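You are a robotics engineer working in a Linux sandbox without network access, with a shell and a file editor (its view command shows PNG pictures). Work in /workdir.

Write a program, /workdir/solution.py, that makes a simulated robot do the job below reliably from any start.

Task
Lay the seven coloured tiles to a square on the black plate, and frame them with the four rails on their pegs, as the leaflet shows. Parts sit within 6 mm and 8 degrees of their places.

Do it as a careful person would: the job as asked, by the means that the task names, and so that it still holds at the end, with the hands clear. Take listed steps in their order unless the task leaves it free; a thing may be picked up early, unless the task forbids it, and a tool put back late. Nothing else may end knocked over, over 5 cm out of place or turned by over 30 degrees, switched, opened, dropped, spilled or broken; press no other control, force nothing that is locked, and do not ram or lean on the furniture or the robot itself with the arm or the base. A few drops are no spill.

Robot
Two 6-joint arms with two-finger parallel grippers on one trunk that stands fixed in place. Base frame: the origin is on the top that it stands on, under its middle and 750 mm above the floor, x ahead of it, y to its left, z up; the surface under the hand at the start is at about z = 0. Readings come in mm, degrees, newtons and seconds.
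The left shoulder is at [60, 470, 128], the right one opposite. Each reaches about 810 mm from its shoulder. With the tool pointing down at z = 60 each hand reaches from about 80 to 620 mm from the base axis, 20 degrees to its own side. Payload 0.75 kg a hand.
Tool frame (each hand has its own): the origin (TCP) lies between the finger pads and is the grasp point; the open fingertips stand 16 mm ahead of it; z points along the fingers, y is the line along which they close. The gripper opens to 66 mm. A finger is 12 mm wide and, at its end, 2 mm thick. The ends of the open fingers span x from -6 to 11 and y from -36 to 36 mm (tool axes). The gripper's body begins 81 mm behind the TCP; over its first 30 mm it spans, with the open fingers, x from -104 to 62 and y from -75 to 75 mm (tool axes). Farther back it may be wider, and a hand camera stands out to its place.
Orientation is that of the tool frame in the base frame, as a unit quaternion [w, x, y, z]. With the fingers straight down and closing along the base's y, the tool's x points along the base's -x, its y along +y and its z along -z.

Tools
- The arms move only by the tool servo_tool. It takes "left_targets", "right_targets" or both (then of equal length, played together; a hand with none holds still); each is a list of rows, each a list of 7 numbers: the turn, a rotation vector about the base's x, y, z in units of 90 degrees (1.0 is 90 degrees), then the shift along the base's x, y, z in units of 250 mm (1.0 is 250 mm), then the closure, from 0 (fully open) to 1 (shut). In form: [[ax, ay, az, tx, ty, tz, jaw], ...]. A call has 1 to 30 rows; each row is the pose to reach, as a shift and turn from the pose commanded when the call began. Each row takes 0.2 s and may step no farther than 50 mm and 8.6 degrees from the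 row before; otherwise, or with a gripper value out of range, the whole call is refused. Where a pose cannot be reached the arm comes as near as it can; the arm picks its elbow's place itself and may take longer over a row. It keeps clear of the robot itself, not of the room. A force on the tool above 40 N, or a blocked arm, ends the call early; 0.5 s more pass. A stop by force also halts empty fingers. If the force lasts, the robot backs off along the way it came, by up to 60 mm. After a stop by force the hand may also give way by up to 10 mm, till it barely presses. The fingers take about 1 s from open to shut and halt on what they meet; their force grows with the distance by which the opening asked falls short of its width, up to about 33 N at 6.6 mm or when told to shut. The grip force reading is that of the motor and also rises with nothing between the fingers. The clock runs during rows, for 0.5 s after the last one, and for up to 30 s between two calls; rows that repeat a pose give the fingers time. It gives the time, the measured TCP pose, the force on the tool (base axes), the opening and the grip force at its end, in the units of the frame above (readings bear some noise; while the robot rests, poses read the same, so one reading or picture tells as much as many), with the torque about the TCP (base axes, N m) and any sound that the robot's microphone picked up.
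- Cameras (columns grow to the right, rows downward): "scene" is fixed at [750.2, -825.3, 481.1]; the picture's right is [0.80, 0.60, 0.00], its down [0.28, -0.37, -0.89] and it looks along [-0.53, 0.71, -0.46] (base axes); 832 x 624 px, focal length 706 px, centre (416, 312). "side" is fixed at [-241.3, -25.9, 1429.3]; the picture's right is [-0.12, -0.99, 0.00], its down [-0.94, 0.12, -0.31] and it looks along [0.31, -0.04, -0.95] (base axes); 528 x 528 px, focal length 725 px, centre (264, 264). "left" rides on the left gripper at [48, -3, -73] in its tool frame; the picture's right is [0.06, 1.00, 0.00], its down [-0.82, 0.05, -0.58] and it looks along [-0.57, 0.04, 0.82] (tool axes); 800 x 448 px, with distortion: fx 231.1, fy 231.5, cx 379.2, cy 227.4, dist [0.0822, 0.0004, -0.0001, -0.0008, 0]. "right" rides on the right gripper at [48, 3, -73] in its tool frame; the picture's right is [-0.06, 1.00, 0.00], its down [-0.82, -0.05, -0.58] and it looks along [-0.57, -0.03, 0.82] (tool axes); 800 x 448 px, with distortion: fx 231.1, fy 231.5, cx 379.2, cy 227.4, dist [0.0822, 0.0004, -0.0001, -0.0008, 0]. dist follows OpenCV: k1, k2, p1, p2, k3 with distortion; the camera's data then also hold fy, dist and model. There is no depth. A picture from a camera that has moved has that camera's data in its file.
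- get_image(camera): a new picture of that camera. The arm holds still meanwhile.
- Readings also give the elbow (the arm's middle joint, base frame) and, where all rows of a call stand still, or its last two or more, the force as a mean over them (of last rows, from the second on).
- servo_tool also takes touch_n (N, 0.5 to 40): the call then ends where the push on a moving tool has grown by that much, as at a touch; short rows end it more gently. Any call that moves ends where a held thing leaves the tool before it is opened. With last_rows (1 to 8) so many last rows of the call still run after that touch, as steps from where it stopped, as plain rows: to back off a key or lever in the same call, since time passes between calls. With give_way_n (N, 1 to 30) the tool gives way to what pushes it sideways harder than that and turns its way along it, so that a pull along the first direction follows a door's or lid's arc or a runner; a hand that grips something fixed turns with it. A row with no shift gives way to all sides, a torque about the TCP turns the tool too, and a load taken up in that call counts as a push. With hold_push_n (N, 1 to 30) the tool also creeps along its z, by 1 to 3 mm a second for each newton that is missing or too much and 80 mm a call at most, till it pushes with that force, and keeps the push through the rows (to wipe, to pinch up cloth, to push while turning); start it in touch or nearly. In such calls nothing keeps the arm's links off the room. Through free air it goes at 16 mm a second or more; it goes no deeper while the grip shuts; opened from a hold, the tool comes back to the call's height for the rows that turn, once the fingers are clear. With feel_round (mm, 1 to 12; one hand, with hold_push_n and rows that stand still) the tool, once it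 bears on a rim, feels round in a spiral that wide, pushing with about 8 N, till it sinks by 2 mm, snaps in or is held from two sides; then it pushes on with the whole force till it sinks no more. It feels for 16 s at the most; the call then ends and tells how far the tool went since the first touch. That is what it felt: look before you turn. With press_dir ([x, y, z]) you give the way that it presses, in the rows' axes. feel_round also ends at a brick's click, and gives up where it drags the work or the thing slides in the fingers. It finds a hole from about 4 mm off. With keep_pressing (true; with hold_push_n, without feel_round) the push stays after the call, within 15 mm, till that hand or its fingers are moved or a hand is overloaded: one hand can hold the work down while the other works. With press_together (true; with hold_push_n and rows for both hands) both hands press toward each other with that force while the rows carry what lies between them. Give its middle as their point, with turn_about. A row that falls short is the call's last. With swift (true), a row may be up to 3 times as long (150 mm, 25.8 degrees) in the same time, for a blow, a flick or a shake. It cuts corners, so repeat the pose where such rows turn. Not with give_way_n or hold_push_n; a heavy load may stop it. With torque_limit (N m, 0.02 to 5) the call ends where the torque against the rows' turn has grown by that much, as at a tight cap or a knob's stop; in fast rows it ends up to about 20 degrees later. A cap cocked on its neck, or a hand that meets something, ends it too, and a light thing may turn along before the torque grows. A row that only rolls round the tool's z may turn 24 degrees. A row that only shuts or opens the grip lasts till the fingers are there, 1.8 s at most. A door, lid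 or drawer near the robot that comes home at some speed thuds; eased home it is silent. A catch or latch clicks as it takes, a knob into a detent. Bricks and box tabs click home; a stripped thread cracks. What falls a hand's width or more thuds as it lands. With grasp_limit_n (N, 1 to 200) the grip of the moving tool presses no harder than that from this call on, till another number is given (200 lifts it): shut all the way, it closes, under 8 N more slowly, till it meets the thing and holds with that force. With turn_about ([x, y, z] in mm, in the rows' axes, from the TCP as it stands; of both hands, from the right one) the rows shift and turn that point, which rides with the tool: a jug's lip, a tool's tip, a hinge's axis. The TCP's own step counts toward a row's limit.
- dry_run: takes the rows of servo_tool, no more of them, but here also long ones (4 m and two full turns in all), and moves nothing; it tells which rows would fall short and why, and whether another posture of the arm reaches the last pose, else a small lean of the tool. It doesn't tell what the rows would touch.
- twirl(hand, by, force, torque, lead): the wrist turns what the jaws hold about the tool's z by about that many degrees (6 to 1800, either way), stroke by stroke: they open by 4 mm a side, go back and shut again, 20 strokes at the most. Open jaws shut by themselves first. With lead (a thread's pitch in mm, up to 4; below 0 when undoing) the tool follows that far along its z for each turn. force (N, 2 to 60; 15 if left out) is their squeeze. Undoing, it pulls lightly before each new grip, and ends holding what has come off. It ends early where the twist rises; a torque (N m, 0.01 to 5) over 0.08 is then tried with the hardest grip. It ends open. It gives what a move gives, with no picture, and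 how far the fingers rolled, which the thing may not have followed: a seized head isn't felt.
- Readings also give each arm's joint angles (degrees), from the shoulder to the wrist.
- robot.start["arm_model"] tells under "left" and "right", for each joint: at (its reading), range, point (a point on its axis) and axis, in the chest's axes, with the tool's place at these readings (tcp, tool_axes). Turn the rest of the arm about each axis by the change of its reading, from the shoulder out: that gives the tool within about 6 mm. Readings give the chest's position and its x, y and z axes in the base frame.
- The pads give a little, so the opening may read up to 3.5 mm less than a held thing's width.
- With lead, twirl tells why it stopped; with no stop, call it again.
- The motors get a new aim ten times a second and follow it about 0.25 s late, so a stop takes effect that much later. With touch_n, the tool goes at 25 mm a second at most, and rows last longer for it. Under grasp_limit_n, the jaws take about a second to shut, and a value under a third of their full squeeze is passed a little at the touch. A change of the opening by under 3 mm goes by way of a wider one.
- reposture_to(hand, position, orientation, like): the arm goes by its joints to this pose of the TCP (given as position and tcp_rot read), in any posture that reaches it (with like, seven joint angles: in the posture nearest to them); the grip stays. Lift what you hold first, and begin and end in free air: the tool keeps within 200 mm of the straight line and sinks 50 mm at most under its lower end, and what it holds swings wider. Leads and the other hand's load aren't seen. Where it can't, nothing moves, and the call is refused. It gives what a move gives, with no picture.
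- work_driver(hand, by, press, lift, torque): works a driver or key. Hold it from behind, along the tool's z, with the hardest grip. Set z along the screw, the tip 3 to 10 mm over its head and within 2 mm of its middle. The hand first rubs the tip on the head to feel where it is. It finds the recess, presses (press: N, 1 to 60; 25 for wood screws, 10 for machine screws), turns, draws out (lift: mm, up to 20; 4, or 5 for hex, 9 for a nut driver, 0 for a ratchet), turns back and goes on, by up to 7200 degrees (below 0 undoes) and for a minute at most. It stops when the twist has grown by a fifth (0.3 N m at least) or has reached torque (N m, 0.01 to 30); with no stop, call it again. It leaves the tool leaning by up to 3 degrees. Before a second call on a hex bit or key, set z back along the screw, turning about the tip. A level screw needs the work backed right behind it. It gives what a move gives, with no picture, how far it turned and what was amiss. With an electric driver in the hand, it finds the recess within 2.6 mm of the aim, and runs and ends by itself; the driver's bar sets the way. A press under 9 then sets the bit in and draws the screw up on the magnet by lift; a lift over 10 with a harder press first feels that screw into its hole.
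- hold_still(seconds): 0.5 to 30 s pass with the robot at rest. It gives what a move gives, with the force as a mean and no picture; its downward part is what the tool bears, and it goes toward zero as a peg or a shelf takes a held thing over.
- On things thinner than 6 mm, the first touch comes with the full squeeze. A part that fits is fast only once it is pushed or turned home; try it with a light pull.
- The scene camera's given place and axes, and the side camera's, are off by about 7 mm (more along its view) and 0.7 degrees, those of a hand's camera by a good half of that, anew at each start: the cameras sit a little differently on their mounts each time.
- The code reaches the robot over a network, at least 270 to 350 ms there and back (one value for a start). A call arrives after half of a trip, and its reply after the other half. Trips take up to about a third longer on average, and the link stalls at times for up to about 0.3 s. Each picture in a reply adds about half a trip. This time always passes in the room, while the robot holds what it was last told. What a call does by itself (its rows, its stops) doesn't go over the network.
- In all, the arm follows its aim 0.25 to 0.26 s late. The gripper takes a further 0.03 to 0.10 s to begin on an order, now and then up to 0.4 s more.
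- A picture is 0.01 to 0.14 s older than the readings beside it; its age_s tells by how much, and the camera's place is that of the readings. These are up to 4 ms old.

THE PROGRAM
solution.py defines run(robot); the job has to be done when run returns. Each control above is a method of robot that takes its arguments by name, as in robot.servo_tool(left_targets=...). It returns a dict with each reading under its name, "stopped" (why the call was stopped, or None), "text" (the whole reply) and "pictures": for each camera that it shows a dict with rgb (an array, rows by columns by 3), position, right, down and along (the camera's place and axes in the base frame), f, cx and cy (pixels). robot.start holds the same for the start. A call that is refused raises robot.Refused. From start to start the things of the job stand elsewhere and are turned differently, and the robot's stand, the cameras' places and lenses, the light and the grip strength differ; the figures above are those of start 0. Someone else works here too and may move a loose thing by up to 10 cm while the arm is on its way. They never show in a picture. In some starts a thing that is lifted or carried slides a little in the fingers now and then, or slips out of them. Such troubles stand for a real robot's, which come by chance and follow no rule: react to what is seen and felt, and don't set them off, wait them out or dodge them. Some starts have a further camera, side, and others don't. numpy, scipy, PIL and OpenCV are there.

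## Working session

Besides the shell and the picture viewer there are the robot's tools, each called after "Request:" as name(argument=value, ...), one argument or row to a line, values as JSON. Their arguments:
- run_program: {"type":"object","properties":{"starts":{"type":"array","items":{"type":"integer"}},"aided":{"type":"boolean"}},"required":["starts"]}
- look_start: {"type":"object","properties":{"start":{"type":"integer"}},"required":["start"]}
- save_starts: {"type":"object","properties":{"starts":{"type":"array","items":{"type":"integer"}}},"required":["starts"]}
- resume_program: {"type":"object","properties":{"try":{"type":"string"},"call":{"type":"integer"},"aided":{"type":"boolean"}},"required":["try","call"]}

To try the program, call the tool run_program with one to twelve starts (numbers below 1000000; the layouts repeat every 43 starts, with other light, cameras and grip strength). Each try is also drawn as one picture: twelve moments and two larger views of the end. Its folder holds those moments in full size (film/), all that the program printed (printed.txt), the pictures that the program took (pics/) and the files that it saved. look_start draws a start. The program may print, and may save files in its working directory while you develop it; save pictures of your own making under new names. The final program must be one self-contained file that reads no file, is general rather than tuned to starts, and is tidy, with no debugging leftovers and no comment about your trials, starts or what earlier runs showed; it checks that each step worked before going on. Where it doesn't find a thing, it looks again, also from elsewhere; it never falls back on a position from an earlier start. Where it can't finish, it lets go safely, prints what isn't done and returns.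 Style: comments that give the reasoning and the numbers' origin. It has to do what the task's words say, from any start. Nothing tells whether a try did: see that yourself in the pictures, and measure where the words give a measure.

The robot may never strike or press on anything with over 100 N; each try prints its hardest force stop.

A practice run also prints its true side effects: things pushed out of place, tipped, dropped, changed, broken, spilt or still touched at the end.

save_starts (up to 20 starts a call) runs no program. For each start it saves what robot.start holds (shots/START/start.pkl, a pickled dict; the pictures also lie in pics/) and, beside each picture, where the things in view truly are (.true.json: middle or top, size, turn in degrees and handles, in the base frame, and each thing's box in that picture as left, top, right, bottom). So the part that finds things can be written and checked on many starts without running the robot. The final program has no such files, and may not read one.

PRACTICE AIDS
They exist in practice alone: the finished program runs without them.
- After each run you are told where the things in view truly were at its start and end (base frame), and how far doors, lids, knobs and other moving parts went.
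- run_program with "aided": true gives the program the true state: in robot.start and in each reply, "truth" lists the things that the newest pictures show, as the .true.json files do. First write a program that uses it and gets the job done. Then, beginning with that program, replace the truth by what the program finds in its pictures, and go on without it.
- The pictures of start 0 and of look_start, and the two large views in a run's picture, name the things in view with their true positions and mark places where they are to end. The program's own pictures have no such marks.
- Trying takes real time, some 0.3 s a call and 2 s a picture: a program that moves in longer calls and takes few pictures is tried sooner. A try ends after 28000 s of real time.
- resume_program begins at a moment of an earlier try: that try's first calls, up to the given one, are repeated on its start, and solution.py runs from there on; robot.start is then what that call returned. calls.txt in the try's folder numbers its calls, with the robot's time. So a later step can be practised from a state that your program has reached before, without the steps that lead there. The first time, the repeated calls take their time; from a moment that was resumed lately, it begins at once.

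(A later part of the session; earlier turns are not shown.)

```bash
cd /workdir; cat src/p3_arm.py src/p4_plate.py src/p5_parts.py
```

```text
# ---------------------------------------------------------------------- arms

OPEN = 66.0
# Friction lets a joint rest this far short of its command, with the wrist 500 mm out.
JOINT_PLAY = np.array([0.16, 1.0, 0.54, 0.24, 0.29, 0.22]) * DEG
STROKE = 35.0       # a descent this long, slowing down, ends within about 0.6 mm of where it last did


class Arm:
    """One arm, driven in terms of the true pose of its fingertips."""

    def __init__(self, robot, name):
        self.robot, self.name = robot, name
        self.side = 1 if name == "left" else -1
        self.shoulder = np.array([60.0, 470.0 * self.side, 128.0])
        self.mount = flat(-2.0, 0, 0, -TCP_TO_TIP - 1.5) @ tool_camera(self.side)
        self.tint = np.ones(3)          # the camera's colour cast
        self.errors = np.zeros(15)      # 6 joint zeros, 3 of the foot's place, 6 of the tip's pose
        self.bias = np.zeros(6)         # joint angles behind the camera's pose, less those read
        self.heading = np.zeros(6)      # each joint's last direction
        self.read(robot.start)
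        self.command = forward(self.shoulder, self.q + self.lead(self.q))
        self.jaw = 1 - min(self.gap / OPEN, 1.0)

    def read(self, reply):
        w, *xyz = reply[self.name + "_tcp_rot"]
        tcp = pose(Rotation.from_quat([*xyz, w]).as_matrix(), reply[self.name + "_position"])
        self.q = inverse(self.shoulder, tcp) + self.bias
        self.gap = reply[self.name + "_finger_gap"]
        self.force = np.array(reply[self.name + "_wrist_force"])

    def hand_at(self, q, errors=None):
        e = self.errors if errors is None else errors
        return forward(self.shoulder + e[6:9], q + e[:6]) @ flat(2.0, 0, 0, TCP_TO_TIP) @ twist(e[9:])

    @property
    def hand(self):
        return self.hand_at(self.q)

    def joints_for(self, T):
        e = self.errors
        return inverse(self.shoulder + e[6:9], T @ inv(flat(2.0, 0, 0, TCP_TO_TIP) @ twist(e[9:]))) - e[:6]

    def reaches(self, T):
        q = self.joints_for(T)
        return bool(np.all(q > JOINT_LOW) and np.all(q < JOINT_HIGH))

    def bearing(self, point):
        return np.arctan2(*(point[:2] - self.shoulder[:2])[::-1])

    def lead(self, q):
        """How far each joint's command has to be ahead: its sag under gravity and its friction."""
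        lever = ((rot_y(q[1]) @ UPPER_ARM)[0] + FOREARM * np.sin(q[1] + q[2])) / 500
        sag = np.array([0, -1.14 * lever, -0.27 * np.sin(q[1] + q[2]), 0, 0, 0]) * DEG
        return sag + self.heading * JOINT_PLAY * (1, max(1.2 * lever - 0.2, 0.3), 1, 1, 1, 1)

    def rows(self, poses):
        return [[*map(float, turn_of(T[:3, :3] @ self.command[:3, :3].T) / (90 * DEG)),
                 *map(float, (T[:3, 3] - self.command[:3, 3]) / 250), float(self.jaw)] for T in poses]

    def send(self, targets, **options):
        """Command TCP poses, cut into rows of a legal length. Returns why it stopped, if it did."""
        poses, last = [], self.command
        for T in targets:
            shift, swing = T[:3, 3] - last[:3, 3], turn_of(T[:3, :3] @ last[:3, :3].T)
            count = int(max(norm(shift) / 49, norm(swing) / (8.4 * DEG))) + 1
            poses += [pose(turn(swing * k) @ last[:3, :3], last[:3, 3] + shift * k)
                      for k in np.arange(1, count + 1) / count]
            last = T
        for i in range(0, len(poses), 20):      # 20 rows turn by less than 180 degrees
            reply = self.robot.servo_tool(**{self.name + "_targets": self.rows(poses[i:i + 20])}, **options)
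            self.command = poses[i:i + 20][-1]
            self.read(reply)
            if reply["stopped"]:
                self.heading = np.zeros(6)
                self.settle(1.0)
                return reply["stopped"]
        return None

    def settle(self, trust):
        """Rows count from a command that is never reported: infer it from where the arm rests."""
        inferred = forward(self.shoulder, self.q + self.lead(self.q))
        self.command = self.command @ twist(trust * twist_of(inv(self.command) @ inferred))

    def follow(self, path, trust=1.0, **options):
        """Go through joint angles; trust says how much of the final miss is taken as lasting."""
        targets, before = [], self.q
        for q in path:
            self.heading = np.clip(self.heading + (q - before) / (0.15 * DEG), -1, 1)
            aim = q + self.lead(q)
            aim[2] = max(aim[2], JOINT_LOW[2] - 5 * DEG)
            targets.append(forward(self.shoulder, aim))
            before = q
        stopped = self.send(targets, **options)
        self.settle(trust)
        return stopped

    def line(self, A, B, step):
        """Poses along the straight line from A to B, turning the way that the wrist can."""
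        def split(T):
            yaw, bearing = yaw_of(T @ DOWN), self.bearing(T[:3, 3])
            return np.r_[T[:3, 3], bearing + wrap(yaw - bearing), turn_of((rot_z(yaw) @ DOWN[:3, :3]).T @ T[:3, :3])]
        a, b = split(A), split(B)
        count = int(max(norm((b - a)[:3]) / step, norm((b - a)[3:]) / (7 * DEG))) + 1
        return [pose(rot_z(v[3]) @ DOWN[:3, :3] @ turn(v[4:]), v[:3]) for v in np.linspace(a, b, count + 1)[1:]]

    def go(self, *poses, step=35.0, **options):
        path = sum((self.line(A, B, step) for A, B in zip((self.hand,) + poses, poses)), [])
        return self.follow([self.joints_for(T) for T in path], **options)

    def rise(self, height):
        """Back out along the fingers, gently, since they may be close beside something; then straight up."""
        out = [self.hand @ flat(0, 0, 0, -d) for d in (3.5, 11)]
        up = [raised(out[1], k * max(height - 11, 0)) for k in (0.45, 1)]
        return self.follow([self.joints_for(T) for T in out + up], trust=0.5)

    def land(self, T, trust, **options):
        """Come down on T, with every joint arriving from the same side each time. Returns the miss."""
        q = self.joints_for(T)
        # Shoulder and elbow both have to move well, else one of them sticks.
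        change = q - self.joints_for(raised(T, 5))
        share = np.clip(change[2] / change[1], 0.5, 2)
        back = (forward(self.shoulder, q - 0.01 * np.array([0, 1, share, 0, -1 - share, 0]))
                - forward(self.shoulder, q))[:3, 3]
        back *= STROKE / back[2]
        down = [self.joints_for(moved(T, k * back)) for k in (1, 0.74, 0.5, 0.3, 0.15, 0.06, 0)]
        aside = np.array([1, 0, 0, 1.5, 0, 1.5]) * DEG
        hand = self.hand
        climb = T[2, 3] + STROKE - hand[2, 3]
        up = [self.joints_for(raised(hand, k * climb)) for k in ((0.2, 0.6, 1) if climb > 22 else ())]
        stopped = self.follow(up + [down[0] - aside, down[0] - aside / 2] + down, trust, **options)
        if stopped:
            raise Trouble(f"the {self.name} hand was stopped on its way down: {stopped}")
        return self.hand[:3, 3] - T[:3, 3]

    def aim_gap(self, gap):
        """The opening to ask for in the rows to come."""
        self.jaw = float(np.clip(1 - gap / OPEN, 0, 1))

    def set_gap(self, gap, **options):
        self.aim_gap(gap)
        return self.send([self.command], **options)

    def would_reach(self, way, poses):
        """The robot's own word on whether, coming by that way, it reaches the poses without meeting itself."""
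        rows = self.rows([forward(self.shoulder, self.joints_for(T)) for T in way + poses])
        text = self.robot.dry_run(**{self.name + "_targets": rows})["text"]
        short = text.partition("fall short")[2].partition("(")[0].replace(",", " ").split()
        return not any(word.isdigit() and int(word) > len(way) for word in short)

    def look(self):
        picture = self.robot.get_image(camera=self.name)["pictures"][self.name]
        u, _, v = np.linalg.svd(np.array([picture["right"], picture["down"], picture["along"]]).T)
        q = inverse(self.shoulder, pose(u @ v, picture["position"]) @ inv(tool_camera(self.side)))
        # The picture's pose is steadier than the readings, and has a zero of its own.
        self.bias = self.bias + 0.4 * (q - self.q)
        self.q = q
        return Shot(self, picture, q)


# ----------------------------------------------------------------- the plate
# Plate frame: origin under its middle, x away from the label, y to the left.

PLATE_HALF, PLATE_FOOT, PLATE_TOP = 100.0, 4.0, 14.0
PEG_RADIUS, PEG_TOP = 4.0, 22.0
PEGS = np.array([(rot_z(k * np.pi / 2) @ (73.4, t, 0))[:2] for k in range(4) for t in (54.1, -35.9)])
PEG_GLINT = 21.8        # height of the middle of a peg's bright, bevelled head


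class Grid:
    """Square cells on a level plane; rows run along x, columns along y."""

    def __init__(self, x0, x1, y0, y1, cell):
        self.origin, self.cell = np.array([x0, y0], float), cell
        self.points = np.stack(np.meshgrid(np.arange(x0, x1, cell), np.arange(y0, y1, cell), indexing="ij"), -1)
        self.shape = self.points.shape[:2]

    def view(self, shot, z):
        """The picture as it falls on the plane at height z, and where it shows that plane."""
        uv = shot.project(np.dstack([self.points, np.full(self.shape, z)]))
        return shot.colours(uv), shot.sees(uv)

    def mask(self, polygon):
        image = np.zeros(self.shape, np.uint8)
        corners = np.int32(np.rint((polygon - self.origin)[:, ::-1] / self.cell * 16))
        return cv2.fillConvexPoly(image, corners, 1, shift=4) > 0

    def match(self, evidence, polygon, rim, yaws):
        """Best (score, x, y, yaw) of a shape with evidence of +1 inside and -1 on a rim round it."""
        size = int((norm(polygon, axis=1).max() + 2 * rim) / self.cell) + 1
        offsets = np.stack(np.mgrid[-size:size + 1, -size:size + 1], -1) * self.cell
        best = (-np.inf, 0, 0, 0)
        for yaw in yaws:
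            beyond = outside(offsets, polygon @ rot_z(yaw)[:2, :2].T)
            inner, border = beyond < 0, (beyond > 0.25 * rim) & (beyond < rim)
            kernel = np.float32(0.6 * inner / inner.sum() - 0.4 * border / border.sum())
            score = cv2.filter2D(np.float32(evidence), -1, kernel, borderType=cv2.BORDER_CONSTANT)
            i = np.unravel_index(score.argmax(), self.shape)
            best = max(best, (score[i], *self.points[i], yaw))
        return best


def plate_like(rgb):
    """Dark and without hue; the rails' board is bluer and lighter."""
    top = rgb.max(axis=-1)
    return ramp(top, 165, 140) * ramp(np.ptp(rgb, axis=-1) / (top + 15), 0.3, 0.22)


def spot_plate(shots):
    """The plate's rough pose and how well it matches, from pictures of any part of it."""
    grid = Grid(80, 540, -300, 320, 5.0)
    votes, views = np.zeros(grid.shape), np.zeros(grid.shape)
    for shot in shots:
        rgb, seen = grid.view(shot, PLATE_TOP)
        votes += seen * (2 * plate_like(rgb) - 1)
        views += seen
    square = box(-PLATE_HALF, PLATE_HALF, -PLATE_HALF, PLATE_HALF)
    score, x, y, yaw = grid.match(votes / np.maximum(views, 1), square, 24, np.arange(-45, 45, 3) * DEG)
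    return flat(x, y, yaw), score


def plate_edges(shot, T, reach, bodies, sides):
    """Sightings of the plate's outline against the lighter table, and how many there should be."""
    def judge(inner, outer):
        warmer = (outer - inner) @ (1.0, 0.5, -0.5)
        return ramp(warmer, 15, 50) * (np.ptp(inner, axis=-1) < 50)

    M = inv(shot.camera) @ T
    eye, sightings, wanted = inv(M)[:3, 3], [], 0
    beside = [body.footprint for body in bodies if body.T is not None and body.middle[2] < PLATE_TOP]
    for k in sides:
        R = rot_z(k * np.pi / 2)
        t = np.arange(-94.0, 95, 4)
        t = t[abs(t) > (45 if k == 2 else -1)]          # the label lies along the near edge
        z = PLATE_FOOT if eye @ R[:, 0] > PLATE_HALF else PLATE_TOP
        points = np.c_[np.full(len(t), PLATE_HALF), t, np.full(len(t), z)] @ R.T
        points = points[shot.shows(apply(T, points), bodies)]
        for footprint in beside:        # the shade between the plate and a thing beside it is as dark as the plate
            points = points[outside(apply(T, points), footprint) > 15]
        index, planes, count = shot.trace(M, points, R[:, 1], R[:, 0], reach, judge)
        sightings.append((shot, shot.camera, points[index], planes, np.full(len(index), 0.3)))
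        wanted += count
    return sightings, wanted


def plate_pegs(shot, T, reach, bodies):
    """Sightings of the pegs' heads: bright blobs of the expected size."""
    circle = at_height(ring(PEG_RADIUS, 12), 0)
    points, planes = [], []
    for peg in at_height(PEGS, PEG_GLINT):
        rim = shot.project(apply(T, peg + circle))
        if not (shot.sees(rim).all() and shot.shows(apply(T, peg + 1.5 * circle[::3]), bodies).all()):
            continue
        middle = rim.mean(axis=0)
        half = int(abs(rim - middle).max() + reach)
        red = cv2.getRectSubPix(shot.rgb, (2 * half + 1, 2 * half + 1), tuple(middle))[..., 0].astype(np.float32)
        ground = np.percentile(red, 35)
        bright = red[red > ground + 30]
        if len(bright) < 5:
            continue
        fine = cv2.resize(red, None, fx=4, fy=4)
        _, _, stats, centres = cv2.connectedComponentsWithStats(
            np.uint8(fine > 0.6 * ground + 0.4 * np.percentile(bright, 40)))
        area = 16 * cv2.contourArea(np.float32(rim))
        for (x, y, w, h, size), centre in zip(stats[1:], centres[1:]):
            if 0.5 < size / area < 1.7 and min(x, y) > 0 and max(x + w, y + h) < len(fine):
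                uv = shot.project(apply(T, peg)) + (centre + 0.5) / 4 - 0.5 - half
                points += [peg, peg]
                planes.append(shot.planes(np.array([uv, uv]), np.eye(2)))
                break
    return [(shot, shot.camera, np.array(points), np.vstack(planes), np.full(len(points), 2.0))] if points else []


def fit_plate(shot, prior, doubt, reaches, bodies=(), doubted=None):
    """The plate's pose as this picture has it, that pose's information, and the sightings: good, wanted."""
    T = prior
    for reach in reaches:
        sightings, wanted = plate_edges(shot, T, reach, bodies, [k for k in range(4) if k != doubted or reach < 3])
        sightings += plate_pegs(shot, T, reach + 3, bodies) if reach < 7 else []
        T, information, miss = fit_pose(T, sightings, prior, doubt, max(0.6, reach / 4))
    return T, information, int(np.sum(abs(miss) < 1)), wanted


def firmness(fit):
    """How well a fit of the plate is borne out; a peg counts as much as 13 points of an edge."""
    return np.trace(fit[1][:2, :2])


def catch_plate(shot, prior, doubt, reaches):
    """A fit from a rough guess. A shadow may pass for one of the edges, so each is left out in turn."""
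    return max((fit_plate(shot, prior, doubt, reaches, doubted=k) for k in (None, 0, 1, 2, 3)), key=firmness)


def calibrate(arms, views, plate):
    """Fit the arms' errors and the plate's pose to views of it: (shot, plate in camera, information)."""
    # One sigma of each error, as far as the task's text gives them; and of a single reading.
    likely = np.r_[np.array([1.5, 0.5, 0.5, 3.5, 1.5, 3.5]) * DEG, 4, 4, 4, 2, 2, 2, [0.3 * DEG] * 3]
    jitter = spread(0.6, 0.6, 0.15, 0.15)
    roots = [np.linalg.cholesky(inv(inv(information + 1e-6 * np.eye(6)) + jitter)).T for _, _, information in views]

    def misses(x):
        errors = dict(zip(arms, x[3:].reshape(len(arms), -1) * likely))
        place = plate @ flat(x[0], x[1], x[2] * DEG)
        parts = [root @ twist_of(inv(shot.arm.hand_at(shot.q, errors[shot.arm]) @ shot.arm.mount @ seen) @ place)
                 for (shot, seen, _), root in zip(views, roots)]
        return np.concatenate(parts + [x[3:]])

    x = np.concatenate([np.zeros(3)] + [arm.errors / likely for arm in arms])
    x = least_squares(misses, x, loss="soft_l1", f_scale=2.0, max_nfev=20).x
    for arm, errors in zip(arms, x[3:].reshape(len(arms), -1) * likely):
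        arm.errors = errors
    return plate @ flat(x[0], x[1], x[2] * DEG), norm(misses(x)[:6 * len(views)].reshape(-1, 6), axis=1)


# --------------------------------------------------------------------- parts

# Corners of the tiles in the leaflet's square of 128 mm, in the plate frame, in steps of 32 mm.
TILES = {"pink": [(2, 2), (0, 0), (2, -2)], "blue": [(2, -2), (0, 0), (-2, -2)],
         "yellow": [(2, 2), (0, 2), (1, 1)], "orange": [(0, 0), (-1, 1), (-1, -1)],
         "red": [(-1, 1), (-2, 0), (-2, -2), (-1, -1)], "purple": [(0, 2), (-2, 2), (-2, 0)],
         "green": [(0, 2), (-1, 1), (0, 0), (1, 1)]}
TILE_HEIGHT, TILE_INSET = 5.0, 0.2          # a tile is cut that much under its place, on each side
RAIL_HALF, RAIL_HEIGHT = np.array([73.0, 9.0]), 12.0
HOLES, HOLE_RADIUS = np.array([[45.0, 0], [-45.0, 0]]), 4.5
# The rails' places in the leaflet's order: far, right, left, near.
RAIL_HOMES = [flat(0, 0, k * np.pi / 2) @ flat(73.4, 9.1, np.pi / 2, PLATE_TOP) for k in (0, 3, 1, 2)]
# Hue range, least saturation, and range of brightness over the table's, after white balance.
COLOURS = {"red": (-6, 13, 0.4, 0.6, 9), "orange": (19, 32, 0.3, 0.93, 9), "rail": (17, 32, 0.28, 0.2, 0.9),
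           "table": (36, 50, 0.25, 0.45, 9), "yellow": (55, 72, 0.4, 0.7, 9), "green": (85, 120, 0.18, 0.7, 9),
           "blue": (150, 215, 0.1, 0.88, 9), "purple": (270, 310, 0.3, 0.55, 9), "pink": (316, 345, 0.35, 0.6, 9),
           "board": (160, 215, 0.1, 0.4, 0.9)}


def coloured(shot, rgb, name, slack=0.0):
    """How well colours of this picture suit the named thing, from 0 to 1; slack widens the ranges."""
    hsv = cv2.cvtColor(np.float32(rgb / shot.arm.tint).reshape(1, -1, 3), cv2.COLOR_RGB2HSV).reshape(rgb.shape)
    first, last, saturation, dim, bright = COLOURS[name]
    off = abs(wrap(hsv[..., 0] - (first + last) / 2, 360)) - (last - first) / 2 - 12 * slack
    light = hsv[..., 2] / shot.light
    return ramp(off, 3, -1) * ramp(hsv[..., 1] / saturation + slack / 2, 0.7, 1.1) * \
        ramp(np.minimum(light - dim, bright - light) + 0.4 * slack, -0.06, 0.04)


def same(rgb, other, lenient=False):
    """How alike two colours are, from 0 to 1; lenient allows for shade."""
    light = (rgb.sum(axis=-1) + 10) / (other.sum(axis=-1) + 10)
    cast = norm(rgb / light[..., None] - other, axis=-1) / (norm(other, axis=-1) + 1)
    return ramp(abs(np.log(light)) - 0.5 * lenient, 0.4, 0.15) * ramp(cast - 0.06 * lenient, 0.14, 0.06)


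class Part(Body):
    """A tile or rail. Its frame lies under its centre of area; folds is its number of like turns."""

    def __init__(self, name):
        self.name, self.is_rail = name, name == "rail"
        self.laid = False       # whether it has been brought to its place on the plate
        self.hint = None        # while it is missing: the likeliest place to look
        self.folds = {"green": 4, "red": 2, "rail": 2}.get(name, 1)
        if self.is_rail:
            super().__init__(box(-1, 1, -1, 1) * RAIL_HALF, RAIL_HEIGHT)
            self.home = RAIL_HOMES[0]
        else:
            corners = 32.0 * np.array(TILES[name])
            n, before = normals(corners), np.roll(normals(corners), 1, axis=0)
            inward = (n + before) / (1 + np.sum(n * before, axis=1))[:, None]
            super().__init__(corners - corners.mean(axis=0) - TILE_INSET * inward, TILE_HEIGHT)
            self.home = flat(*corners.mean(axis=0), z=PLATE_TOP)
            # The corners are rounded, which matters where a tip comes near a peg.
            sides = unit(np.roll(self.outline, -1, axis=0) - self.outline)
            blunt = np.vstack([self.outline + 1.5 * sides, self.outline - 1.5 * np.roll(sides, 1, axis=0)])
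            self.corners = np.vstack([at_height(blunt, 0), at_height(blunt, TILE_HEIGHT)])
        points, sides = [], []
        for i, (a, b) in enumerate(zip(self.outline, np.roll(self.outline, -1, axis=0))):
            length = norm(b - a)
            for t in np.linspace(3.5, length - 3.5, int(np.clip(length / 3.5, 3, 20))) / length:
                points.append(a + t * (b - a))
                sides.append(i)
        self.samples, self.sample_sides = np.array(points), np.array(sides)

    def __str__(self):
        return "a rail" if self.is_rail else f"the {self.name} tile"

    def lose(self, near=None):
        self.hint = self.middle if near is None else near
        self.T, self.laid = None, False

    def alike(self, T):
        """All poses in which the part covers the same place."""
        return [T @ flat(0, 0, k * 2 * np.pi / self.folds) for k in range(self.folds)]

    def rolled(self, T, angle):
        middle = flat(0, 0, 0, self.height / 2)
        return T @ middle @ pose(rot_x(angle)) @ inv(middle)

    def resting(self, T, floor, roll):
        """The part level on a floor about where it is at T; a rail may be rolled about its length."""
        x, y, _ = apply(T, (0, 0, self.height / 2))
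        T = self.rolled(flat(x, y, yaw_of(T)), roll)
        return raised(T, floor - apply(T, self.corners)[:, 2].min())


def part_sightings(shot, part, T, reach, bodies, lifted):
    """The edges of the part, and rims of its holes, that this picture shows; and how many it should.

    A lying tile's sides are in shade, so its top face stands out. A rail's or a lifted
    tile's are nearly as bright as the top, and there the silhouette is the clear line.
    """
    M = inv(shot.camera) @ T
    facing = part.normals @ inv(M)[:3, 3] - part.offsets > 0
    silhouette = lifted or part.is_rail

    def in_view(points):
        return shot.shows(apply(T, points), [body for body in bodies if body is not part])

    points, outward = [], []
    for face, z in ((-2, part.height), (-1, 0.0)):
        chosen = facing[part.sample_sides] != facing[face] if silhouette else np.full(len(part.samples), z > 0)
        points.append(at_height(part.samples[chosen], z))
        outward.append(part.normals[part.sample_sides[chosen]] + silhouette * part.normals[face])
    points, outward = np.vstack(points), np.vstack(outward)
    keep = in_view(points)
    points, outward, wanted = points[keep], outward[keep], keep.sum()
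    inner = at_height(np.vstack([0.3 * part.samples, 0.7 * part.samples]), part.height / (1 + (T[2, 2] < 0.9)))
    inner = inner[in_view(inner)]
    if not wanted or len(inner) < 4:
        return [], wanted
    rgb = shot.colours(shot.pixels(apply(M, inner))[None])[0]
    rgb = rgb[coloured(shot, rgb, part.name, slack=float(reach < 7 or lifted)) > 0.5]
    if len(rgb) < 0.25 * len(inner):
        return [], wanted
    own = np.median(rgb, axis=0)

    def along(outward):
        return np.cross((0, 0, 1), outward)

    index, planes, _ = shot.trace(M, points, along(outward), outward, reach,
                                  lambda a, b: same(a, own, silhouette) * (1 - 0.65 * same(b, own)))
    sightings = [(shot, shot.camera, points[index], planes, np.full(len(index), 0.5))]
    eye = inv(M)[:3, 3]
    if part.is_rail and reach < 7 and norm(eye) < 260 and abs(eye[2] - part.height / 2) > 0.35 * norm(eye):
        outward = np.tile(at_height(ring(1, 10), 0), (2, 1))
        points = at_height(np.repeat(HOLES, 10, axis=0), part.height * facing[-2]) + HOLE_RADIUS * outward
        keep = in_view(points)
        points, outward = points[keep], outward[keep]
        index, planes, count = shot.trace(M, points, along(outward), outward, min(reach, 4),
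                                          lambda a, b: same(b, own, True) * (1 - same(a, b)))
        sightings.append((shot, shot.camera, points[index], planes, np.full(len(index), 1.0)))
        wanted += count
    return sightings, wanted


def fit_part(shots, part, prior, doubt, reaches, bodies=(), lifted=False):
    """The part's pose, the share of its visible outline that bears it out, and what doubt remains, in mm."""
    T = prior
    for reach in reaches:
        found = [part_sightings(shot, part, T, reach, bodies, lifted) for shot in shots]
        T, information, miss = fit_pose(T, sum((f[0] for f in found), []), prior, doubt, max(0.6, reach / 4))
    support = np.sum(abs(miss) < 1.0) / max(sum(f[1] for f in found), 15)
    variance = np.diag(inv(information + inv(doubt)))
    return T, support, np.sqrt(variance[0] + variance[1] + 30 ** 2 * variance[5])
```

```bash
cd /workdir; cat src/p6_scene.py src/p7_reach.py
```

```text
# ----------------------------------------------------------------- the scene

LEAFLET_HALF, LEAFLET_LENGTH, LEAFLET_LEAN = 211.0, 300.0, 28 * DEG     # an A3 sheet on a stand
BOARD_TOP = 10.0


class Scene:
    """What lies where on the table, as far as the pictures have shown it."""

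    def __init__(self):
        self.plate = Body(box(-1, 1, -1, 1) * PLATE_HALF, PLATE_TOP)
        self.anchor = None          # the plate's level pose, which each picture then refines
        self.pegs = [Body(ring(PEG_RADIUS + 0.2, 8), PEG_TOP) for _ in PEGS]
        self.board = Body(box(-95, 95, -100, 100), BOARD_TOP)
        ridge = LEAFLET_LENGTH * np.array([np.sin(LEAFLET_LEAN), np.cos(LEAFLET_LEAN)])
        self.leaflet = Body(np.array([(0, 0), (210, 0), ridge]), 2 * LEAFLET_HALF)      # lies on its side
        self.tiles = {name: Part(name) for name in TILES}
        self.rails = [Part("rail") for _ in range(4)]
        self.parts = [*self.tiles.values(), *self.rails]
        self.grid = Grid(-60, 680, -520, 520, 2.5)
        self.known = np.zeros(self.grid.shape, bool)      # cells that show the bare table or one of these things

    def set_plate(self, T):
        for part in self.parts:
            if part.laid:
                part.T = T @ inv(self.plate.T) @ part.T
        self.plate.T = T
        for peg, place in zip(self.pegs, PEGS):
            peg.T = T @ flat(*place)

    def low_things(self, *but):
        return [b for b in (self.plate, self.board, *self.pegs, *self.parts) if b.T is not None and b not in but]

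    def floor_at(self, point):
        """Height of the plate, board or table under a point."""
        return max([b.height for b in (self.plate, self.board)
                    if b.T is not None and outside(point, b.footprint) < 0], default=0.0)

    def find_leaflet(self, shots):
        """Slide the sheet's outline about behind the plate until white paper ends just there."""
        papers = []
        for shot in shots:
            rgb = np.float32(shot.rgb / shot.arm.tint)
            top = rgb.max(axis=2)
            papers.append(ramp(np.ptp(rgb, axis=2) / (top + 1), 0.25, 0.15) * ramp(top, 110, 150))

        def border(inset):
            half = LEAFLET_HALF - inset
            face = [(0, y, inset) for y in np.linspace(-200, 200, 40)] + \
                [(0, y, z) for y in (-half, half) for z in np.linspace(10, 230, 30)]
            return np.array(face) @ rot_y(LEAFLET_LEAN).T

        inner, outer = (np.vstack([border(sign * d) for d in (2, 5, 10)]) for sign in (1, -1))

        def contrast(x):
            total = 0
            for shot, paper in zip(shots, papers):
                a, b = (shot.project(apply(self.plate.T @ flat(*x), p)) for p in (inner, outer))
                both = shot.sees(a) & shot.sees(b)
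                total += paper[tuple(np.int32(a[both] + 0.5).T[::-1])].sum()
                total -= paper[tuple(np.int32(b[both] + 0.5).T[::-1])].sum()
            return total

        x = np.array([PLATE_HALF + 70, 0.0, 0.0])
        for ranges in ((70, 200, 20 * DEG), (30, 100, 6 * DEG), (8, 12, 2 * DEG)):
            for step in np.diag(ranges):
                x = max((x + k * step for k in np.linspace(-1, 1, 41)), key=contrast)
        note("leaflet", x, float(contrast(x)))
        if contrast(x) > 100:
            self.leaflet.T = self.plate.T @ flat(*x) @ pose(rot_x(np.pi / 2), (0, LEAFLET_HALF, 0))

    def views(self, shots, grid, z):
        """Each picture as it falls on the plane at height z, with a weight for each cell."""
        points = np.dstack([grid.points, np.full(grid.shape, z)])
        result = []
        for shot in shots:
            rgb, seen = grid.view(shot, z)
            eye = shot.camera[:3, 3]
            if self.leaflet.T is not None:
                seen &= ~self.leaflet.hides(eye, points)
            glare = ramp(rgb.min(axis=-1), 190, 235)
            result.append((shot, rgb, seen * (1.02 - glare) * ramp(norm(points - eye, axis=-1), 520, 200) ** 2))
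        return result

    @staticmethod
    def evidence(views, name):
        """From -1 to 1 for each cell, whether it has the named colour; 0 where no picture tells."""
        votes = sum(weight * (2 * coloured(shot, rgb, name) - 1) for shot, rgb, weight in views)
        return votes / (sum(weight for _, _, weight in views) + 0.01)

    def survey(self, shots):
        """Find the board, the bare table and all parts that are still unknown."""
        low, high = self.views(shots, self.grid, 4), self.views(shots, self.grid, 16)
        self.known |= self.evidence(low, "table") > 0.2
        if self.board.T is None:
            middle = self.views(shots, self.grid, BOARD_TOP)
            evidence = np.maximum(self.evidence(middle, "board"), -0.5 - 0.5 * self.evidence(middle, "table"))
            evidence[self.grid.mask(self.plate.footprint)] = -1
            score, x, y, yaw = self.grid.match(evidence, self.board.outline, 10, np.arange(-90, 90, 2) * DEG)
            note("board", float(score), x, y, yaw / DEG)
            self.board.T = flat(x, y, yaw) if score > 0.3 else None
        for part in self.parts * 2:         # twice, since a part that lies on another helps to explain it
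            if part.T is None:
                self.spot(part, high if part.is_rail else low, self.grid)
        for body in self.low_things():
            self.known |= cv2.dilate(np.uint8(self.grid.mask(body.footprint)), np.ones((11, 11), np.uint8)) > 0

    def spot(self, part, views, grid):
        """Match the part's shape to its colour's patches, and keep the first whose outline fits."""
        evidence = self.evidence(views, part.name)
        for other in self.parts:
            if other is not part and other.T is not None:
                evidence[grid.mask(other.footprint)] = -1 if other.name == part.name else 0
        yaws = np.arange(0, 360 / part.folds, 3 if part.is_rail else 8) * DEG
        for attempt in range(3):
            score, x, y, yaw = grid.match(evidence, part.outline, 6, yaws)
            if score < 0.2:
                break
            guess = flat(x, y, yaw, self.floor_at(np.array([x, y])))
            if not attempt:
                part.hint = guess[:3, 3]
            shots = sorted((shot for shot, _, _ in views),
                           key=lambda shot: -np.mean(shot.sees(shot.project(apply(guess, part.corners))))
                           / norm(shot.camera[:3, 3] - guess[:3, 3]) ** 2)[:3]
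            if self.measure(part, shots, guess, (9, 6, 4, 2, 2)):
                note("spot", part.name, float(score), part.middle, tilt_of(part.T) / DEG)
                return True
            evidence[grid.mask(hull(apply(guess, part.corners)))] = -1
        return False

    def props(self, part, T):
        """Whether the part, at T, rests on the edge of something or on another part."""
        footprint, middle = hull(apply(T, part.corners)), apply(T, (0, 0, part.height / 2))
        for body in self.low_things(part, *self.pegs):
            if gap_between(footprint, body.footprint) < -1.5:
                if body.middle[2] < middle[2] if body in self.parts else outside(middle, body.footprint) > -3:
                    return True
        return False

    def measure(self, part, shots, guess, reaches, least=0.5):
        """Fit a part that lies somewhere, and keep its pose if the pictures bear it out."""
        floor = self.floor_at(guess[:2, 3])
        rolls = (0, 35, -35, 90) if part.is_rail else (0,)
        starts = [part.resting(guess, floor, roll * DEG) for roll in rolls] + [guess] * bool(tilt_of(guess) > DEG)
        loose = spread(5, 5, 6, 6) if part.is_rail else spread(5, 3, 3, 6)
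        fits = [fit_part(shots, part, start, loose, reaches, self.parts) for start in starts]
        # A part slants only where something props it up ...
        rated = [(fit[1] - (0.06 if self.props(part, fit[0]) else 0.3) - 0.12 * ramp(tilt_of(fit[0]) / DEG, 12, 30), fit)
                 for fit in fits]
        # ... else it lies level on a floor of known height, which settles three of the six unknowns.
        for T in (starts[0], max(fits, key=lambda fit: fit[1])[0]):
            on_side = tilt_of(T) > 60 * DEG
            T = part.resting(T, self.floor_at(T[:2, 3]), np.pi / 2 * on_side)
            doubt = np.diag([4, 0.7, 4, 0.004, 0.05, 0.004]) ** 2 if on_side else spread(4, 0.7, 0.2, 3)
            fit = fit_part(shots, part, T, doubt, reaches, self.parts)
            rated.append((fit[1] - 0.3 * self.props(part, fit[0]) - 0.12 * on_side, fit))
        T, support, doubt = max(rated, key=lambda item: item[0])[1]
        note("  measure", part.name, T[:3, 3], yaw_of(T) / DEG, "tilt", tilt_of(T) / DEG, float(support), float(doubt), np.array([r[0] for r in rated]))
        if support > least and doubt < 4:
            part.T = T if T[2, 2] > 0 else part.rolled(T, np.pi)
            return True
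        return False

    def lying_on(self, part):
        """The parts that overlap this one from above."""
        return [other for other in self.parts if other is not part and other.T is not None
                and other.middle[2] > part.middle[2] + 1 and gap_between(part.footprint, other.footprint) < -1.5]

    def refit_plate(self, shot):
        """Follow the plate, which is loose and also seems to shift a little with the arm's posture.

        Returns whether the picture shows it where it is now taken to be.
        """
        T, _, good, wanted = near = fit_plate(shot, self.anchor, spread(0.8, 0.6, 0.15, 0.25), (4, 2), self.parts)
        if good < 0.9 * wanted or norm(T[:2, 3] - self.anchor[:2, 3]) > 1.2:
            wide = fit_plate(shot, self.anchor, spread(4, 0.6, 0.15, 1.5), (12, 8, 4, 2), self.parts)
            if firmness(wide) > firmness(near):
                T, _, good, wanted = wide
                self.anchor = flat(*T[:2, 3], yaw_of(T))
        note("  plate", self.anchor[:2, 3], twist_of(inv(self.anchor) @ T) / [1, 1, 1, DEG, DEG, DEG], good, wanted)
        self.set_plate(T)
        return good >= 0.7 * wanted

    def free_places(self, part, yaw):
        """Poses in which the part would lie flat on the table or the board, with room for fingers."""
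        points = self.grid.points[::5, ::5].reshape(-1, 2)
        outline = part.outline @ rot_z(yaw)[:2, :2].T
        rim = np.vstack([outline, (outline + np.roll(outline, 1, axis=0)) / 2])[:, None] + points
        room = cv2.distanceTransform(cv2.medianBlur(np.uint8(self.known), 5), cv2.DIST_L2, 3) * self.grid.cell
        cells = np.int32((rim - self.grid.origin) / self.grid.cell).clip(0, np.array(self.grid.shape) - 1)
        floor = np.where(room[cells[..., 0], cells[..., 1]].min(axis=0) > 20, 0.0, np.nan)
        for body in self.low_things(part):
            inside = (outside(rim, body.footprint).max(axis=0) < -6) & (body is self.board)
            floor[(gap_between(outline, body.footprint, points) < 14) & ~inside] = np.nan
            floor[inside] += body.height
        return [flat(x, y, yaw, z) for (x, y), z in zip(points, floor) if z >= 0]


# ------------------------------------------------------- room for the hand

TRAVEL_HEIGHT = 62.0        # of the fingertips: over every part and switch, yet a short fall for a part that slips
POLE = Body(ring(36, 8), 1500, np.eye(4))


def rim_points(x0, x1, half, z):
    corners = box(x0, x1, -half, half)
    k = np.arange(0, 1, 0.1)[:, None, None]
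    return at_height((corners + k * (np.roll(corners, -1, axis=0) - corners)).reshape(-1, 2), z)


# The open fingers, and the gripper's body as the task gives it, in the hand frame.
HAND_HULL = np.vstack([rim_points(-5, 5, 35, 0), rim_points(-25, 15, 58, -50), rim_points(-104, 62, 75, -97),
                       rim_points(-104, 62, 75, -127), rim_points(-115, 62, 75, -170), rim_points(-45, 45, 45, -230)])
HAND_WAIST = rim_points(-45, 45, 75, -110)       # what of it first meets the arm's own foot


def finger_room(T, gaps, bodies, shifts=np.zeros(2), sides=(-1, 1)):
    """Least distance of the fingers from low things, while the opening is anywhere between the two gaps."""
    room = np.full(shifts.shape[:-1], 20.0)
    for side in sides:
        def section(h):
            outline = box(-TIP_HALF - 0.36 * h, TIP_HALF + 0.2 * h, gaps[0] / 2, gaps[1] / 2 + finger_thickness(h))
            return apply(T, at_height(outline * (1, side), -h))
        tip = section(0)
        for body in bodies:
            depth = body.top - tip[:, 2].min()
            if depth > -3 and norm(body.T[:2, 3] - T[:2, 3]) < 220:
                beside = gap_between(hull(np.vstack([tip, section(max(depth, 0))])), body.footprint, shifts)
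                # Passing over a thing is as good as passing beside it, with a smaller margin.
                room = np.minimum(room, np.maximum(beside, -3 * depth if depth < 0 else -np.inf))
    return room


def finger_thickness(height):
    return 1.6 + 0.45 * height


class Grasp:
    """A way to hold a part, with the hand's pose in the part's frame once the fingers have closed.

    Before that it stands at approach, and each finger has play to spare. Only a fine grasp
    is used to lay a part in its place; the others serve to get it out of an awkward spot.
    """

    def __init__(self, hand, approach, width, play, cost, fine):
        self.hand, self.approach, self.width, self.cost, self.fine = hand, approach, width, cost, fine
        self.opening = min(OPEN, width + 2 * play)

    def aligned(self, grip):
        """The nearest pose in the hand that flat pads allow: slid along them, or turned between them."""
        return twist(twist_of(grip @ self.hand) * (1, 0, 1, 0, 1, 0)) @ inv(self.hand)

    def doubt(self, slide, swing):
        """Covariance of the held part's pose, in its own axes, if it may have slid and swung so far."""
        R, p = self.hand[:3, :3], self.hand[:3, 3]
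        change = np.block([[R, np.cross(p, R.T).T], [np.zeros((3, 3)), R]])
        return change @ np.diag([slide, 0.5, slide, 0.5 * DEG, swing * DEG, 0.6 * DEG]) ** 2 @ change.T


def grasps_of(part):
    """Across the longest side and through the centre of area: a triangle's tip meets the other pad."""
    lengths = norm(np.roll(part.outline, -1, axis=0) - part.outline, axis=1)
    across = normals(part.outline)[lengths > lengths.max() - 1][:max(1, part.folds // 2)]
    slides = {"rail": (0, 20, -20, 40, -40), "green": (0, 9, -9), "red": (0, 7, -7)}.get(part.name, (0,))
    height = 6.5 if part.is_rail else 1.0       # on a rail, the tips stay above the tiles beside it
    grasps = []
    for n, slide, pitch in product(np.vstack([across, -across]), slides, (0, 12, -12, 25, -25)):
        extent = part.corners[:, :2] @ n
        along, width = np.array([n[1], -n[0]]), np.ptp(extent)
        middle = n * (extent.max() + extent.min()) / 2 + slide * along
        hand = hand_pose((*middle, height + TIP_HALF * abs(np.sin(pitch * DEG))),
                         np.arctan2(along[1], along[0]), pitch * DEG)
        cost, fine = abs(slide) / 20 + abs(pitch) / 8, part.is_rail or not pitch
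        grasps += [Grasp(hand, hand, width, 5.5, cost, fine), Grasp(hand, hand, width, 2.2, cost + 1.5, fine)]
        for sign in (1, -1):
            # Off-centre, one finger first draws the part toward the other; askew, they turn it.
            shift = min(15, (OPEN - width) / 2 - 4)
            if shift > 5:
                grasps.append(Grasp(hand, hand @ flat(0, sign * shift), width, shift + 4, cost + 2, False))
            if part.is_rail:
                grasps.append(Grasp(hand, part.rolled(np.eye(4), sign * 20 * DEG) @ hand, width, 8, cost + 1, False))
                upright = part.rolled(np.eye(4), sign * np.pi / 2) @ raised(hand, 2)
                grasps.append(Grasp(upright, upright, RAIL_HEIGHT, 6, cost, False))
            else:
                askew = pose(rot_z(sign * 11 * DEG) @ hand[:3, :3], hand[:3, 3])
                grasps.append(Grasp(hand, askew, width, 6.5, cost + 3 + 2 * (width > 60), False))
        if not part.is_rail:
            grasps.append(Grasp(raised(hand, 1.5), raised(hand, 1.5), width, 4, cost + 2, False))
    return grasps


class Planner:
    """Chooses poses and paths that the arms reach without meeting the leaflet, the trunk or themselves."""

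    def __init__(self, scene):
        self.scene = scene

    def clearance(self, arm, T, load=np.zeros((0, 3))):
        """Distance of the hand, its load and the forearm from the leaflet and the trunk."""
        wrist = apply(T, (0, 0, -WRIST_TO_TCP - TCP_TO_TIP))
        forearm = wrist + np.outer((50, 100, 150), unit(arm.shoulder - wrist))
        points = apply(T, np.vstack([HAND_HULL, load]))
        return min(min(body.beyond(points).max(axis=1).min(), body.beyond(forearm).max(axis=1).min() - 45)
                   for body in (POLE, self.scene.leaflet) if body.T is not None)

    def cost(self, arm, T):
        """How ill the pose suits the arm, with room to come down on it; infinite where it cannot."""
        if T[2, 2] > -0.69 or norm(T[:2, 3] - arm.shoulder[:2]) > 690 or not arm.reaches(raised(T, 55)):
            return np.inf
        q = arm.joints_for(T)
        spare = np.minimum(q - JOINT_LOW, JOINT_HIGH - q) / DEG
        clearance = self.clearance(arm, T)
        foot = norm(apply(T, HAND_WAIST)[:, :2] - arm.shoulder[:2], axis=1).min()
        if spare.min() < 4 or clearance < 5 or foot < 82 or apply(T, HAND_HULL[80:])[:, 2].min() < 28:
            return np.inf
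        return 3 * ramp(spare[2], 30, 5) + ramp(spare[5], 40, 4) + 4 * ramp(clearance, 35, 5) \
            + 5 * ramp(foot, 115, 85) + 5 * ramp(abs(T[2, 1]), 0.15, 0.7)

    def route(self, arm, A, B, load):
        """Corners of the shortest clear way from A to B, round the leaflet and the trunk."""
        def pulled(T, x):
            return moved(T, (x - T[0, 3], 0, 0))

        def between(x, turned):
            return pose(turned[:3, :3], (x, *(A[1:3, 3] + B[1:3, 3]) / 2))

        ways = [[B]]
        for x in (180, 240, 300, 360):
            ways += [[between(x, A), B], [between(x, B), B], [pulled(A, x), B], [pulled(B, x), B],
                     [pulled(A, x), pulled(B, x), B]]
        ways.sort(key=lambda way: sum(norm(a[:3, 3] - b[:3, 3]) + 20 for a, b in zip([A] + way, way)))

        def margin(T):
            foot = norm(T[:2, 3] - arm.shoulder[:2]) - 190
            return min(self.clearance(arm, T, load), foot) if arm.joints_for(T)[2] > JOINT_LOW[2] - 3 * DEG else -50

        wanted = min(30, margin(A), margin(B)) - 2
        worst = []
        for way in ways:
            worst.append(min(margin(T) for a, b in zip([A] + way, way) for T in arm.line(a, b, 20)))
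            if worst[-1] >= wanted:
                return way
        note("route", float(max(worst)), float(wanted))
        if max(worst) < min(wanted, 3) - 3:
            raise Trouble(f"no clear way for the {arm.name} hand")
        return ways[int(np.argmax(worst))]
```

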